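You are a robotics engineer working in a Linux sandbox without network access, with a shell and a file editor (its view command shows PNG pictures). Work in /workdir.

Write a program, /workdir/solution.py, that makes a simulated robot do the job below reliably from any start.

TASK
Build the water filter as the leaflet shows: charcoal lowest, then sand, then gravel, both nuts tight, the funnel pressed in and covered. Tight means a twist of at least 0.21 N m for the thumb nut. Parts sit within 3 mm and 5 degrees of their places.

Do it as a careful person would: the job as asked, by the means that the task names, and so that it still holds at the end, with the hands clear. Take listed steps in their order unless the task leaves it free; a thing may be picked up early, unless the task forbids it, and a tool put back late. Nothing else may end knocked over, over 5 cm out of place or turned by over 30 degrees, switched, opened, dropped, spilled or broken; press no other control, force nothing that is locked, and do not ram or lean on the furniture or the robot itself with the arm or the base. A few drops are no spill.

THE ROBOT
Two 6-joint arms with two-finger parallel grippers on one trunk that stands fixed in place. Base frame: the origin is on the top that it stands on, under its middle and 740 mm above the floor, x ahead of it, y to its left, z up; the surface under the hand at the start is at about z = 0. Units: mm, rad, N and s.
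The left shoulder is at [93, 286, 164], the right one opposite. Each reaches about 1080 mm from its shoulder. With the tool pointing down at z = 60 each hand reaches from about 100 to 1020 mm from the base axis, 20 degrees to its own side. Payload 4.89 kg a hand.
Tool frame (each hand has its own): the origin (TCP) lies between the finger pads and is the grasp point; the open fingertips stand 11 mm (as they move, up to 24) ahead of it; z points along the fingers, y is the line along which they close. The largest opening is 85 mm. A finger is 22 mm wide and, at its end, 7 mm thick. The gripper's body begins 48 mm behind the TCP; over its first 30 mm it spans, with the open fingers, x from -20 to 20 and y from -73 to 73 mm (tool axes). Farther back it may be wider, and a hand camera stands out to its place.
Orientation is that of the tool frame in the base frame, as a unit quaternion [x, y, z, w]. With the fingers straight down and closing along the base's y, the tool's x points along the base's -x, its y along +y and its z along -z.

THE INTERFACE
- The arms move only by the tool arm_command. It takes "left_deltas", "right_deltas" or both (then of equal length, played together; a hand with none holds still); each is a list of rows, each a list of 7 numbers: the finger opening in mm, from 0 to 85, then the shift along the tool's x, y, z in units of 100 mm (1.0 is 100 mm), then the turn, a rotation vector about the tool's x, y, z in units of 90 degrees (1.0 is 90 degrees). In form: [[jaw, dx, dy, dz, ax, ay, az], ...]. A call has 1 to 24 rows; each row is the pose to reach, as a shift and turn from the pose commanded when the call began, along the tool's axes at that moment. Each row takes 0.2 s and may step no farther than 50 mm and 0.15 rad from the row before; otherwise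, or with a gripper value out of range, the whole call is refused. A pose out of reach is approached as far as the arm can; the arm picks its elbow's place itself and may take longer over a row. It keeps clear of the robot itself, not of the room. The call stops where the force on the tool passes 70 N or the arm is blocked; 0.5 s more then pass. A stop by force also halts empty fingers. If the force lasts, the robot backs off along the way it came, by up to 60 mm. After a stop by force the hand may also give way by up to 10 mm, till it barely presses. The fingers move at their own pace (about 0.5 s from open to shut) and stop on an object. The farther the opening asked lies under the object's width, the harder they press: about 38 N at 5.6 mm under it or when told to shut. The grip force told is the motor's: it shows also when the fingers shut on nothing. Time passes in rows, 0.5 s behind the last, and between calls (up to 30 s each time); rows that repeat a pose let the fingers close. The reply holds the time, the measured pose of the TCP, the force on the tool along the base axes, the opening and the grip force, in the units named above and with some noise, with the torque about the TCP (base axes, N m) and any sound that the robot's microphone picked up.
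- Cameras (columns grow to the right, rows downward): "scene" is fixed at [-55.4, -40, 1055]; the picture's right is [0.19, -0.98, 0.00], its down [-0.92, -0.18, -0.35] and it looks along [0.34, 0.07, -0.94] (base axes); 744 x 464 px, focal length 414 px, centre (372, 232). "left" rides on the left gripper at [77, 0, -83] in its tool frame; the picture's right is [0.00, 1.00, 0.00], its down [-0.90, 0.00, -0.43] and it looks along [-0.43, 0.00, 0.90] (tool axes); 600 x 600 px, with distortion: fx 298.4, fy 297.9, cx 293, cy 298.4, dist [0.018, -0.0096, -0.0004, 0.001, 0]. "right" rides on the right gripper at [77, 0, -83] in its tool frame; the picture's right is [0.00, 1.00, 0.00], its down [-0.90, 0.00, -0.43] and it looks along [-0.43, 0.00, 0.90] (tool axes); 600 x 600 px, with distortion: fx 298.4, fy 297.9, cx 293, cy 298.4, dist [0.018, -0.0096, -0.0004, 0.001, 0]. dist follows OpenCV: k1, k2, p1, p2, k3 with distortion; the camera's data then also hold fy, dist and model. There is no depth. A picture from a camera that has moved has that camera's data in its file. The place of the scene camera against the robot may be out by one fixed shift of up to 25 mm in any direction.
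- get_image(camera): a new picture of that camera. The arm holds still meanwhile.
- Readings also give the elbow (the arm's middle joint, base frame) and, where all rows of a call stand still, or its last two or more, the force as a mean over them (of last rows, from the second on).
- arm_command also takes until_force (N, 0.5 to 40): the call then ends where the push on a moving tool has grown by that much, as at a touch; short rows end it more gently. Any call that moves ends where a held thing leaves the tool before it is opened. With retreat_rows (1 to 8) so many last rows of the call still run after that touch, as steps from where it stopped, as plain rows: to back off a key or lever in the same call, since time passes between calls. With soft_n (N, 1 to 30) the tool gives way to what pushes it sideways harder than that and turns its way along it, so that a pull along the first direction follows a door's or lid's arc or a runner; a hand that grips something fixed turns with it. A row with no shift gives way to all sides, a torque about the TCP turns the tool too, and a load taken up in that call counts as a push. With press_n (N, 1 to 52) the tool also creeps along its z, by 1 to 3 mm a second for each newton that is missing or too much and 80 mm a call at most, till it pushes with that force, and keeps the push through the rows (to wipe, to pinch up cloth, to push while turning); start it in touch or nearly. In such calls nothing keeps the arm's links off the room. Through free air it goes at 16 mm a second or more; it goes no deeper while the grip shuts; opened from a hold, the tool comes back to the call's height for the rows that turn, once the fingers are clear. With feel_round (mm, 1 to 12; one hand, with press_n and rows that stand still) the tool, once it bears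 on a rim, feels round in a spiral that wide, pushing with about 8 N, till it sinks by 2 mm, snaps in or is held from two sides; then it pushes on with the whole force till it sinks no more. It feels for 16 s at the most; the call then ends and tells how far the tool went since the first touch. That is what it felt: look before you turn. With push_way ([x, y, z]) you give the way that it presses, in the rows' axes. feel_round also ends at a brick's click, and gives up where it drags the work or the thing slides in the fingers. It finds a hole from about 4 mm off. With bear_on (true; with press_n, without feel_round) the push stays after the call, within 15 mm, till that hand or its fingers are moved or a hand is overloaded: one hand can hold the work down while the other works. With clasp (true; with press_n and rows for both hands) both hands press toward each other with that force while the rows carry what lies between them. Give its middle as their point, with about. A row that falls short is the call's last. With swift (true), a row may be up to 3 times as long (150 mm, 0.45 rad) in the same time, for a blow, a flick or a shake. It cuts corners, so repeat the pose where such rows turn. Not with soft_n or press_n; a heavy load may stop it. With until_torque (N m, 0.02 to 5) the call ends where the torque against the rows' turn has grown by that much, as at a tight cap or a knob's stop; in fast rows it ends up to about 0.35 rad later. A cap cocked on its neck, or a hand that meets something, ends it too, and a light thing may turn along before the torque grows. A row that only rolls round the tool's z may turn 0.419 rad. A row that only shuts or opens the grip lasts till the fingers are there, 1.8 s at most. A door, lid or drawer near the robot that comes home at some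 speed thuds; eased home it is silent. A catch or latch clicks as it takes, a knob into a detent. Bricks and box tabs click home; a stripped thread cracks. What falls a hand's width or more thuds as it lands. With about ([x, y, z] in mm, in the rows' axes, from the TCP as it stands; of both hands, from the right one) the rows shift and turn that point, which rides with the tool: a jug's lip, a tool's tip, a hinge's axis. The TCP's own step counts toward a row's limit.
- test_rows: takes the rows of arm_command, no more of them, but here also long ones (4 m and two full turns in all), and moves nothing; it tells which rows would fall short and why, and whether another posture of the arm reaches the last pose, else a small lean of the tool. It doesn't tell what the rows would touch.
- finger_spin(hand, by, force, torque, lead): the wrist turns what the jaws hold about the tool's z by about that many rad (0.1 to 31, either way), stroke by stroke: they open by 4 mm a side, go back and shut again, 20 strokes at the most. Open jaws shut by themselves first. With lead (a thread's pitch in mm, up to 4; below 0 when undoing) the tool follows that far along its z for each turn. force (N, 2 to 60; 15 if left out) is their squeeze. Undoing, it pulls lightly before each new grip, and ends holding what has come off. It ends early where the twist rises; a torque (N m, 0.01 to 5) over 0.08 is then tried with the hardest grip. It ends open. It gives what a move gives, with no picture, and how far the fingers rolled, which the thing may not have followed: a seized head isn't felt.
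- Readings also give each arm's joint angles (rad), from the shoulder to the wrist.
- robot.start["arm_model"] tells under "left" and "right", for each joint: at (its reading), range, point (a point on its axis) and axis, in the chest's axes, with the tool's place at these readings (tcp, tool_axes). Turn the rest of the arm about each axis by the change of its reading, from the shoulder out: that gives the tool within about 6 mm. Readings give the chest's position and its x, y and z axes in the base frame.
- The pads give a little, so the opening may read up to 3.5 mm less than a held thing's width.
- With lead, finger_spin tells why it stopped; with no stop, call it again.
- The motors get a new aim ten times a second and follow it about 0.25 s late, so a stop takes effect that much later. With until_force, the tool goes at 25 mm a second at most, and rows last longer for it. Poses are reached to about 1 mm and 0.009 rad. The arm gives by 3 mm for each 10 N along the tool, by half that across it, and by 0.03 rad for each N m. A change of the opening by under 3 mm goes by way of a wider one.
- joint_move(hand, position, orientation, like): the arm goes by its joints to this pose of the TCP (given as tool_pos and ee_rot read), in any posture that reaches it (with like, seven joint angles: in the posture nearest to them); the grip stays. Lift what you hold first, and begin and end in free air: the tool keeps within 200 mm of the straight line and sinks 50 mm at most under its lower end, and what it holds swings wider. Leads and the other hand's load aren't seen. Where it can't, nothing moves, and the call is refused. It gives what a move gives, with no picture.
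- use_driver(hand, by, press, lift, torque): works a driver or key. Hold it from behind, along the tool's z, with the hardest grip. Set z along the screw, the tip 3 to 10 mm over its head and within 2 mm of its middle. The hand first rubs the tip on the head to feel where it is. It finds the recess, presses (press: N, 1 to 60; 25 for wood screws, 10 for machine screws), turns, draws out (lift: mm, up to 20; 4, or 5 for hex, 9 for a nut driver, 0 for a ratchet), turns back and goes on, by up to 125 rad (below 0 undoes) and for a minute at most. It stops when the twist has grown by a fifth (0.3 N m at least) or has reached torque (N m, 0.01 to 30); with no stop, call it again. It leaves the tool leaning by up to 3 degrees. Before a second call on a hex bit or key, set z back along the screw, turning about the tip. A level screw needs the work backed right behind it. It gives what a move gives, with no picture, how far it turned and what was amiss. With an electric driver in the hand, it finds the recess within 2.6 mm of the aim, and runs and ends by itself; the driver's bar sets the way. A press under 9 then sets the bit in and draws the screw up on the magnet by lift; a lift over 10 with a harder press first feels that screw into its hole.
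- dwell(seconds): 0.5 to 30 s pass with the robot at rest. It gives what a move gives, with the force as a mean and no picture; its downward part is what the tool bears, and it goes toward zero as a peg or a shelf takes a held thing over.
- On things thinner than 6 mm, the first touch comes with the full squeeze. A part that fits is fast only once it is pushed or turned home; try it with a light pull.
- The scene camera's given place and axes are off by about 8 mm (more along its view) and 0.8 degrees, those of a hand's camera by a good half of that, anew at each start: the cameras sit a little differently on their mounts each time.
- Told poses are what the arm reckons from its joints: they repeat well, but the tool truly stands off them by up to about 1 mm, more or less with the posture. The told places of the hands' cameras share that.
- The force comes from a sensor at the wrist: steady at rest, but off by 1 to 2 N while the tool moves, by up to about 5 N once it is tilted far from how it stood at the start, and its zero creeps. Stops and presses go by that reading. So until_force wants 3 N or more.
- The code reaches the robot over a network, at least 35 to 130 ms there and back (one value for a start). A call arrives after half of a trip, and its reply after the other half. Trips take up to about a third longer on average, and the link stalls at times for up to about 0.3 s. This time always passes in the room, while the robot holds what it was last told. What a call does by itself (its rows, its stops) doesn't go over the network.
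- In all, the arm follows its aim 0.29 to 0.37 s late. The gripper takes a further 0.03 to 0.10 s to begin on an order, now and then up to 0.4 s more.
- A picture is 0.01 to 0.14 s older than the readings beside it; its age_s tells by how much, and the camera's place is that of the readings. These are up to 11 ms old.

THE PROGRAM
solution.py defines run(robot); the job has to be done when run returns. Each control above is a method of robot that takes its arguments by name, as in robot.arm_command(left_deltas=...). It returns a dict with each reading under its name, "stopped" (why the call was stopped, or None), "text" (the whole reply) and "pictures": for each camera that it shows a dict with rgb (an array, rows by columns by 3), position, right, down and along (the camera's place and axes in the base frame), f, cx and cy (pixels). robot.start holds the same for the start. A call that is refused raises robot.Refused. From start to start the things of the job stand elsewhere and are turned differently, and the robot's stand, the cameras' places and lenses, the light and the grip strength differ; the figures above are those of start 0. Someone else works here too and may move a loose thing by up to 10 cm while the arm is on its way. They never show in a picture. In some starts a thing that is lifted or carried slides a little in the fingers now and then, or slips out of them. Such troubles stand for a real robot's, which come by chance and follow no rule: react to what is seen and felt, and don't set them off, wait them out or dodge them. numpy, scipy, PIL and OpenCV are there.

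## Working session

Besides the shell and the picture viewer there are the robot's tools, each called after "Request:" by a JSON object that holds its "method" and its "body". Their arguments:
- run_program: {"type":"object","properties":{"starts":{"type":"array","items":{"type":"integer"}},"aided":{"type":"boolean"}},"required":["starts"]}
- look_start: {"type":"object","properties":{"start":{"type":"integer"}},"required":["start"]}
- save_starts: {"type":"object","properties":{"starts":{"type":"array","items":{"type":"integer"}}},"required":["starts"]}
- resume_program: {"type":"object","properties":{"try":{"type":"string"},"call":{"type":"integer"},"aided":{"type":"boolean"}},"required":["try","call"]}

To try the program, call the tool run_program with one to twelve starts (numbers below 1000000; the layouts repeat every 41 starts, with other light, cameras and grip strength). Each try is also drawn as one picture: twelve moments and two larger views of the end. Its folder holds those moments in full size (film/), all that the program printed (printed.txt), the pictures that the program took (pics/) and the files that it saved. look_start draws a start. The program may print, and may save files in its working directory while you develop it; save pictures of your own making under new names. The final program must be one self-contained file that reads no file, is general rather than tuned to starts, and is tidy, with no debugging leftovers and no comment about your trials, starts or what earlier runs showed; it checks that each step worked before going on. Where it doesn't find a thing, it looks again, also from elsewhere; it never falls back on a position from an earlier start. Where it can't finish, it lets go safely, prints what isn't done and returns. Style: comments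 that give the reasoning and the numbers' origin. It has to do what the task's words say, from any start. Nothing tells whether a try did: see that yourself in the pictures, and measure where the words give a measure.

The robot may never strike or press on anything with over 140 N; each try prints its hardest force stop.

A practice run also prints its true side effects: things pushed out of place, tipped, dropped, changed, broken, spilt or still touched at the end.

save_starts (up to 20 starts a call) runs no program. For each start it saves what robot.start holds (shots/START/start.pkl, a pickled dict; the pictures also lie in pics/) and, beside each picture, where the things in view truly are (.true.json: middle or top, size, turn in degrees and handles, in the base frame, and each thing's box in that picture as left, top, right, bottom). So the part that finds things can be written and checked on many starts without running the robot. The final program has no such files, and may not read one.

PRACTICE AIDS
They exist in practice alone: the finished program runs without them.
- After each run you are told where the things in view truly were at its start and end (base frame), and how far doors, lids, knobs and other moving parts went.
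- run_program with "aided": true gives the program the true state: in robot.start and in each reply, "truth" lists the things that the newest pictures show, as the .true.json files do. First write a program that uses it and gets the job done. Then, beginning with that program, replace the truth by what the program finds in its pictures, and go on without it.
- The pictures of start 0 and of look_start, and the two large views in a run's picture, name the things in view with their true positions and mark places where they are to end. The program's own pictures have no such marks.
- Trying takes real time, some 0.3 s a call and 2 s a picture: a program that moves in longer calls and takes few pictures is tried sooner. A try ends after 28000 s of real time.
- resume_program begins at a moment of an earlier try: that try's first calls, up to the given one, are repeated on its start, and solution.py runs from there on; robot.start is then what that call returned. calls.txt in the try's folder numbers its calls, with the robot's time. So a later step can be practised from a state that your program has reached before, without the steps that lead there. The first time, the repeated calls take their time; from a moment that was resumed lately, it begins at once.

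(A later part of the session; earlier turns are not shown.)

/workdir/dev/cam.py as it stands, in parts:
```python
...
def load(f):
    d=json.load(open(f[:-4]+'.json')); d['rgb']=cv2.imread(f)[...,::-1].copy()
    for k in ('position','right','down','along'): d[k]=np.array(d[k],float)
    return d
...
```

View /workdir/view/tilted.png

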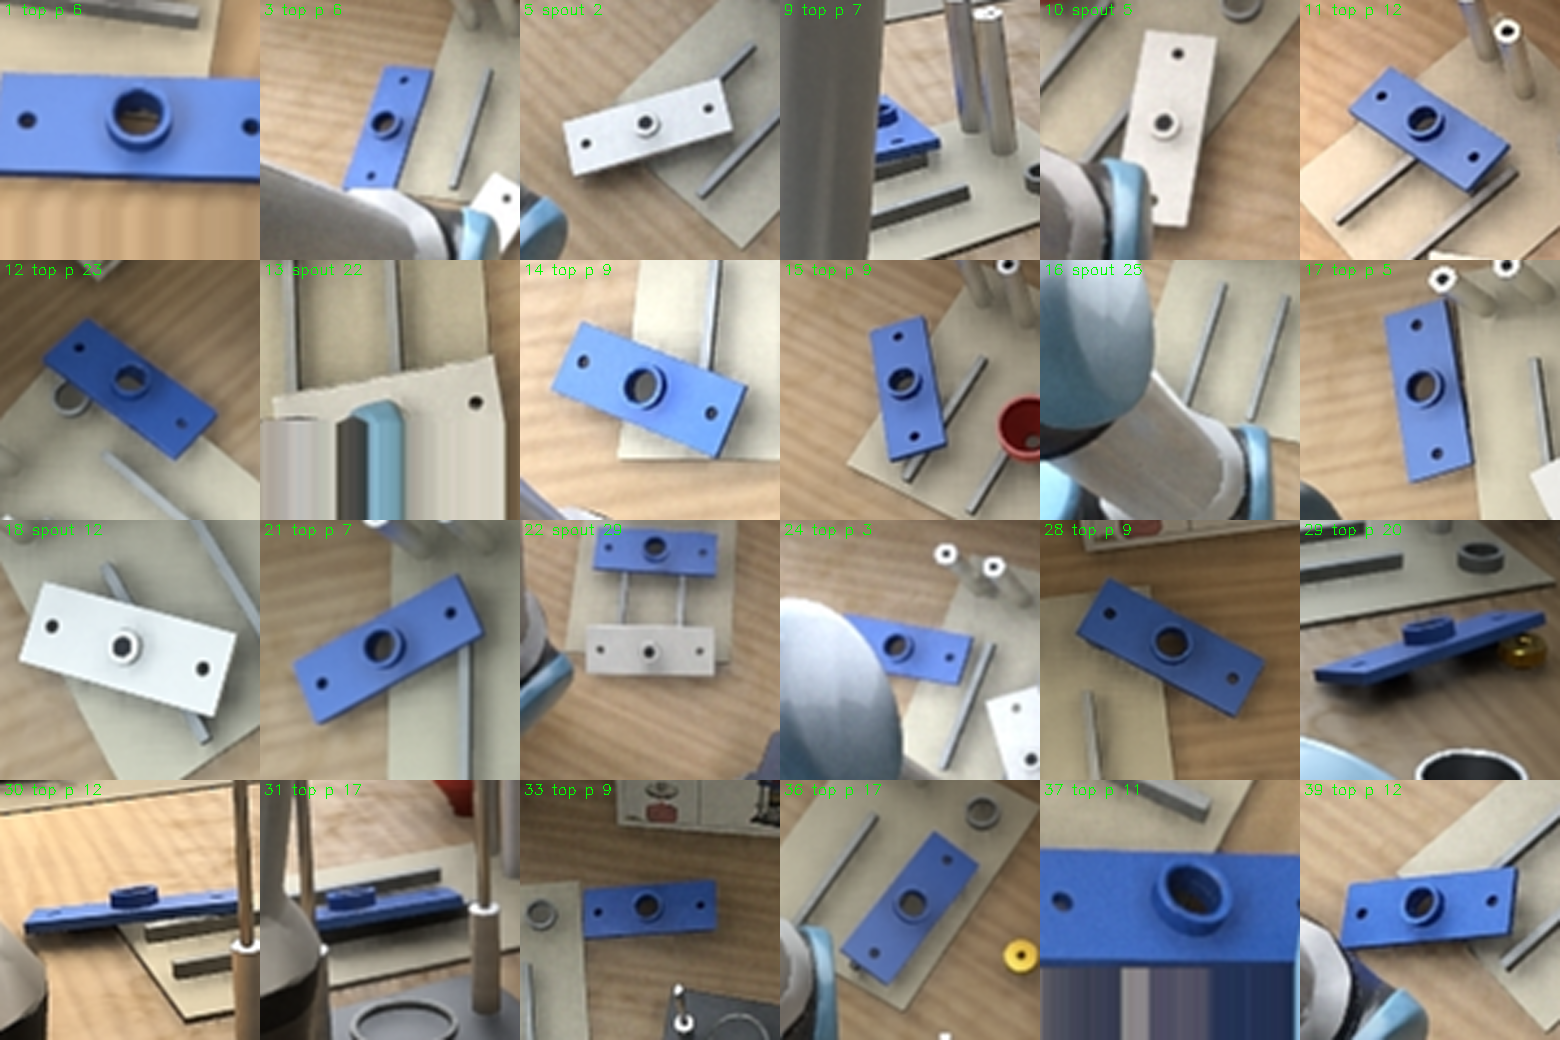

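```bash
cd /workdir; python3 - <<'E'
import pickle,numpy as np
for s in range(0,40):
    d=pickle.load(open(f'shots/{s}/start.pkl','rb'))
    print(s,d['left_tool_pos'],d['left_ee_rot'],d['right_tool_pos'],d['right_ee_rot'],d['chest position'],d['pictures']['scene']['position'])
E
```

```text
0 [670.9, 432.6, 254.4] [0.0, 1.0, 0.0, 0.0] [535.4, -168.0, 354.2] [0.0, 1.0, 0.0, 0.0] [0.1, -0.0, 164.0] [ -55.4  -40.  1055. ]
1 [592.2, 304.9, 359.4] [0.0, 1.0, 0.0, 0.0] [646.7, -202.0, 274.9] [0.0, 1.0, 0.0, 0.0] [0.1, 0.1, 164.1] [ 28.6 816.8 687.7]
2 [675.6, 439.2, 266.0] [0.0, 1.0, 0.0, 0.0] [551.3, -102.0, 342.0] [0.0, 1.0, 0.0, 0.001] [-0.0, -0.0, 163.9] [  64.2  -25.1 1009.3]
3 [472.3, 302.4, 314.7] [0.0, 1.0, 0.0, -0.001] [555.0, -82.4, 342.0] [0.0, 1.0, 0.0, 0.0] [-0.1, -0.1, 164.1] [-83.6  11.1 811. ]
4 [636.7, 390.2, 299.3] [0.0, 1.0, -0.001, -0.001] [535.1, -169.4, 251.2] [0.0, 1.0, 0.0, 0.0] [-0.1, -0.0, 164.0] [  17.3  -56.1 1074.9]
5 [618.5, 355.1, 264.1] [0.0, 1.0, 0.0, 0.0] [539.5, -153.6, 327.5] [0.0, 1.0, 0.0, 0.0] [0.1, 0.1, 163.8] [  93.4 -156.4  998.6]
6 [519.6, 339.0, 258.6] [0.002, 1.0, -0.001, 0.0] [549.7, -111.6, 325.0] [0.0, 1.0, 0.0, -0.001] [-0.0, -0.0, 163.9] [ -47.    73.1 1039.1]
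7 [473.1, 39.4, 295.6] [-0.001, 1.0, 0.0, 0.0] [503.6, -460.3, 302.8] [0.0, 1.0, 0.0, 0.0] [-0.2, -0.0, 164.1] [ -14.5   55.3 1008.1]
8 [551.5, 320.1, 333.6] [0.0, 1.0, 0.0, 0.0] [527.3, -191.1, 268.2] [0.0, 1.0, 0.0, 0.0] [0.1, -0.0, 164.0] [  86.3 -149.7 1076.4]
9 [588.3, 257.7, 310.8] [0.0, 1.0, 0.0, -0.001] [623.6, -228.0, 274.5] [0.0, 1.0, 0.0, 0.0] [0.1, 0.0, 164.0] [  49.  -698.3  480.9]
10 [529.7, 395.4, 341.4] [0.0, 1.0, 0.0, 0.002] [554.6, -82.7, 342.6] [0.0, 1.0, 0.0, 0.0] [-0.1, -0.2, 163.9] [ -81.7  -32.8 1046.4]
11 [559.1, 265.6, 289.3] [0.0, 1.0, 0.0, 0.0] [536.3, -164.7, 343.2] [0.0, 1.0, 0.0, 0.0] [0.1, -0.0, 164.1] [  37.1 -132.4 1013.1]
12 [556.2, 70.7, 329.9] [0.0, 1.0, 0.0, 0.0] [566.8, -491.0, 318.2] [0.0, 1.0, 0.0, 0.0] [-0.0, 0.1, 164.0] [  36.   104.5 1094.3]
13 [651.4, 359.2, 290.7] [0.0, 1.0, 0.0, 0.0] [594.8, -212.8, 319.7] [0.0, 1.0, 0.0, 0.0] [-0.0, 0.1, 163.8] [  83.6   73.8 1062. ]
14 [644.0, 243.5, 275.1] [0.0, 1.0, 0.0, 0.0] [600.9, -425.7, 323.2] [0.0, 1.0, 0.0, 0.0] [-0.1, 0.1, 163.9] [  77.7   15.2 1019.5]
15 [573.5, 322.3, 289.5] [0.0, 1.0, 0.0, 0.0] [545.2, -133.5, 289.4] [0.0, 1.0, 0.001, 0.0] [-0.0, -0.3, 164.0] [  42.9 -140.  1000.6]
16 [538.0, 502.0, 254.1] [0.0, 1.0, 0.0, -0.001] [475.0, 6.2, 271.4] [0.0, 1.0, 0.0, 0.0] [0.2, 0.0, 164.0] [  -3.4  -38.1 1112.3]
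17 [544.3, 137.0, 339.5] [-0.001, 1.0, 0.0, 0.0] [635.4, -473.3, 251.4] [0.0, 1.0, 0.0, 0.0] [-0.1, 0.1, 164.1] [  -1.4  -28.  1090.9]
18 [517.9, 216.1, 326.1] [-0.001, 1.0, -0.001, 0.0] [513.6, -225.8, 351.6] [-0.001, 1.0, -0.002, 0.0] [0.0, -0.1, 163.9] [ 35.3 139.1 960.8]
19 [524.5, 198.8, 332.2] [0.001, 1.0, 0.0, 0.002] [542.9, -292.6, 336.0] [0.0, 1.0, 0.0, 0.0] [-0.1, -0.0, 163.8] [ 103.5    6.2 1028. ]
20 [540.8, 251.1, 294.1] [0.0, 1.0, 0.0, 0.0] [513.0, -282.3, 271.9] [0.0, 1.0, 0.0, 0.0] [0.0, -0.0, 164.1] [  11.5 -216.8 1039.5]
21 [535.2, 168.2, 351.5] [0.0, 1.0, 0.0, 0.0] [515.4, -222.4, 314.6] [0.001, 1.0, 0.001, 0.0] [-0.0, 0.1, 163.9] [   5.5   57.8 1134.7]
22 [553.5, 92.7, 260.5] [0.0, 1.0, 0.0, 0.001] [597.2, -535.1, 262.7] [0.0, 1.0, 0.0, 0.0] [0.0, 0.0, 163.9] [-89.3  29.  810.4]
23 [630.4, 90.1, 249.8] [0.0, 1.0, 0.0, 0.0] [565.1, -513.4, 275.7] [0.0, 1.0, 0.0, 0.0] [0.1, -0.1, 163.9] [ -47.5 -137.7 1136.5]
24 [604.8, 493.5, 332.0] [0.0, 1.0, -0.001, 0.001] [558.0, -58.0, 303.9] [0.0, 1.0, 0.001, 0.001] [-0.1, 0.1, 164.0] [  97.3   -8.2 1064.3]
25 [521.4, 206.8, 264.6] [-0.001, 1.0, 0.0, -0.001] [609.0, -240.8, 347.4] [0.0, 1.0, 0.0, 0.0] [0.2, -0.1, 163.9] [  38.9   94.1 1032.6]
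26 [513.1, 227.5, 356.1] [-0.001, 1.0, 0.0, 0.0] [566.7, -285.4, 357.6] [-0.001, 1.0, 0.0, 0.001] [-0.1, 0.0, 164.0] [  30.4   16.8 1046.2]
27 [622.0, 452.9, 343.9] [0.0, 1.0, 0.0, 0.0] [553.4, -92.6, 259.5] [0.0, 1.0, 0.0, 0.001] [0.1, -0.0, 164.0] [  36.7 -109.2 1117. ]
28 [582.1, 233.7, 307.9] [0.0, 1.0, 0.0, 0.001] [543.0, -254.6, 279.9] [0.0, 1.0, 0.0, 0.0] [0.1, 0.1, 164.0] [ -45.6   27.2 1087.1]
29 [626.3, 430.0, 335.6] [0.0, 1.0, 0.0, 0.0] [465.9, -90.6, 351.9] [0.0, 1.0, 0.0, 0.0] [0.1, 0.1, 164.0] [ -48.6 -750.8  438.6]
30 [590.5, 267.6, 272.7] [0.0, 1.0, 0.0, 0.001] [542.3, -143.9, 295.4] [0.0, 1.0, 0.0, 0.0] [-0.2, -0.0, 163.9] [  24.  -740.9  399.1]
31 [516.2, 220.0, 331.9] [0.0, 1.0, 0.001, 0.0] [626.4, -302.7, 335.7] [0.001, 1.0, 0.0, 0.0] [0.1, 0.0, 163.8] [  -4.  -793.4  438.2]
32 [587.0, 318.1, 258.8] [0.0, 1.0, 0.0, 0.0] [537.5, -161.7, 317.1] [0.001, 1.0, 0.001, 0.0] [-0.0, 0.0, 163.9] [  28.9   71.4 1080.9]
33 [624.0, 207.4, 294.3] [0.0, 1.0, 0.0, 0.0] [478.0, -294.0, 358.0] [0.0, 1.0, 0.0, 0.0] [-0.1, 0.0, 164.1] [  75.5  -76.  1070.6]
34 [542.9, 140.2, 357.5] [0.001, 1.0, -0.001, 0.0] [607.8, -309.1, 318.4] [0.0, 1.0, 0.0, 0.0] [0.2, -0.2, 164.0] [  34.3   46.3 1035.5]
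35 [495.0, 264.7, 335.2] [0.0, 1.0, 0.0, 0.0] [543.7, -140.5, 357.2] [0.0, 1.0, 0.0, 0.001] [-0.1, -0.2, 163.9] [ -12.3   51.2 1095.9]
36 [516.4, 601.8, 340.6] [0.0, 1.0, 0.0, 0.0] [559.2, -41.5, 264.3] [-0.001, 1.0, 0.0, 0.0] [0.1, 0.2, 164.1] [-103.1 -151.9 1398.6]
37 [549.6, 297.6, 274.5] [0.0, 1.0, 0.0, 0.0] [554.2, -82.5, 358.1] [0.0, 1.0, 0.001, 0.0] [-0.0, 0.1, 164.0] [122.6 729.1 620. ]
38 [539.6, 153.2, 311.8] [0.0, 1.0, 0.0, 0.0] [520.6, -209.7, 271.9] [0.0, 1.0, 0.0, 0.0] [0.1, -0.2, 164.0] [ 15.5   2.  967.7]
39 [578.7, 276.3, 353.2] [-0.001, 1.0, -0.001, 0.0] [575.2, -322.0, 329.6] [0.0, 1.0, 0.0, 0.0] [0.0, 0.0, 164.3] [  89.5 -174.3 1009.3]
```

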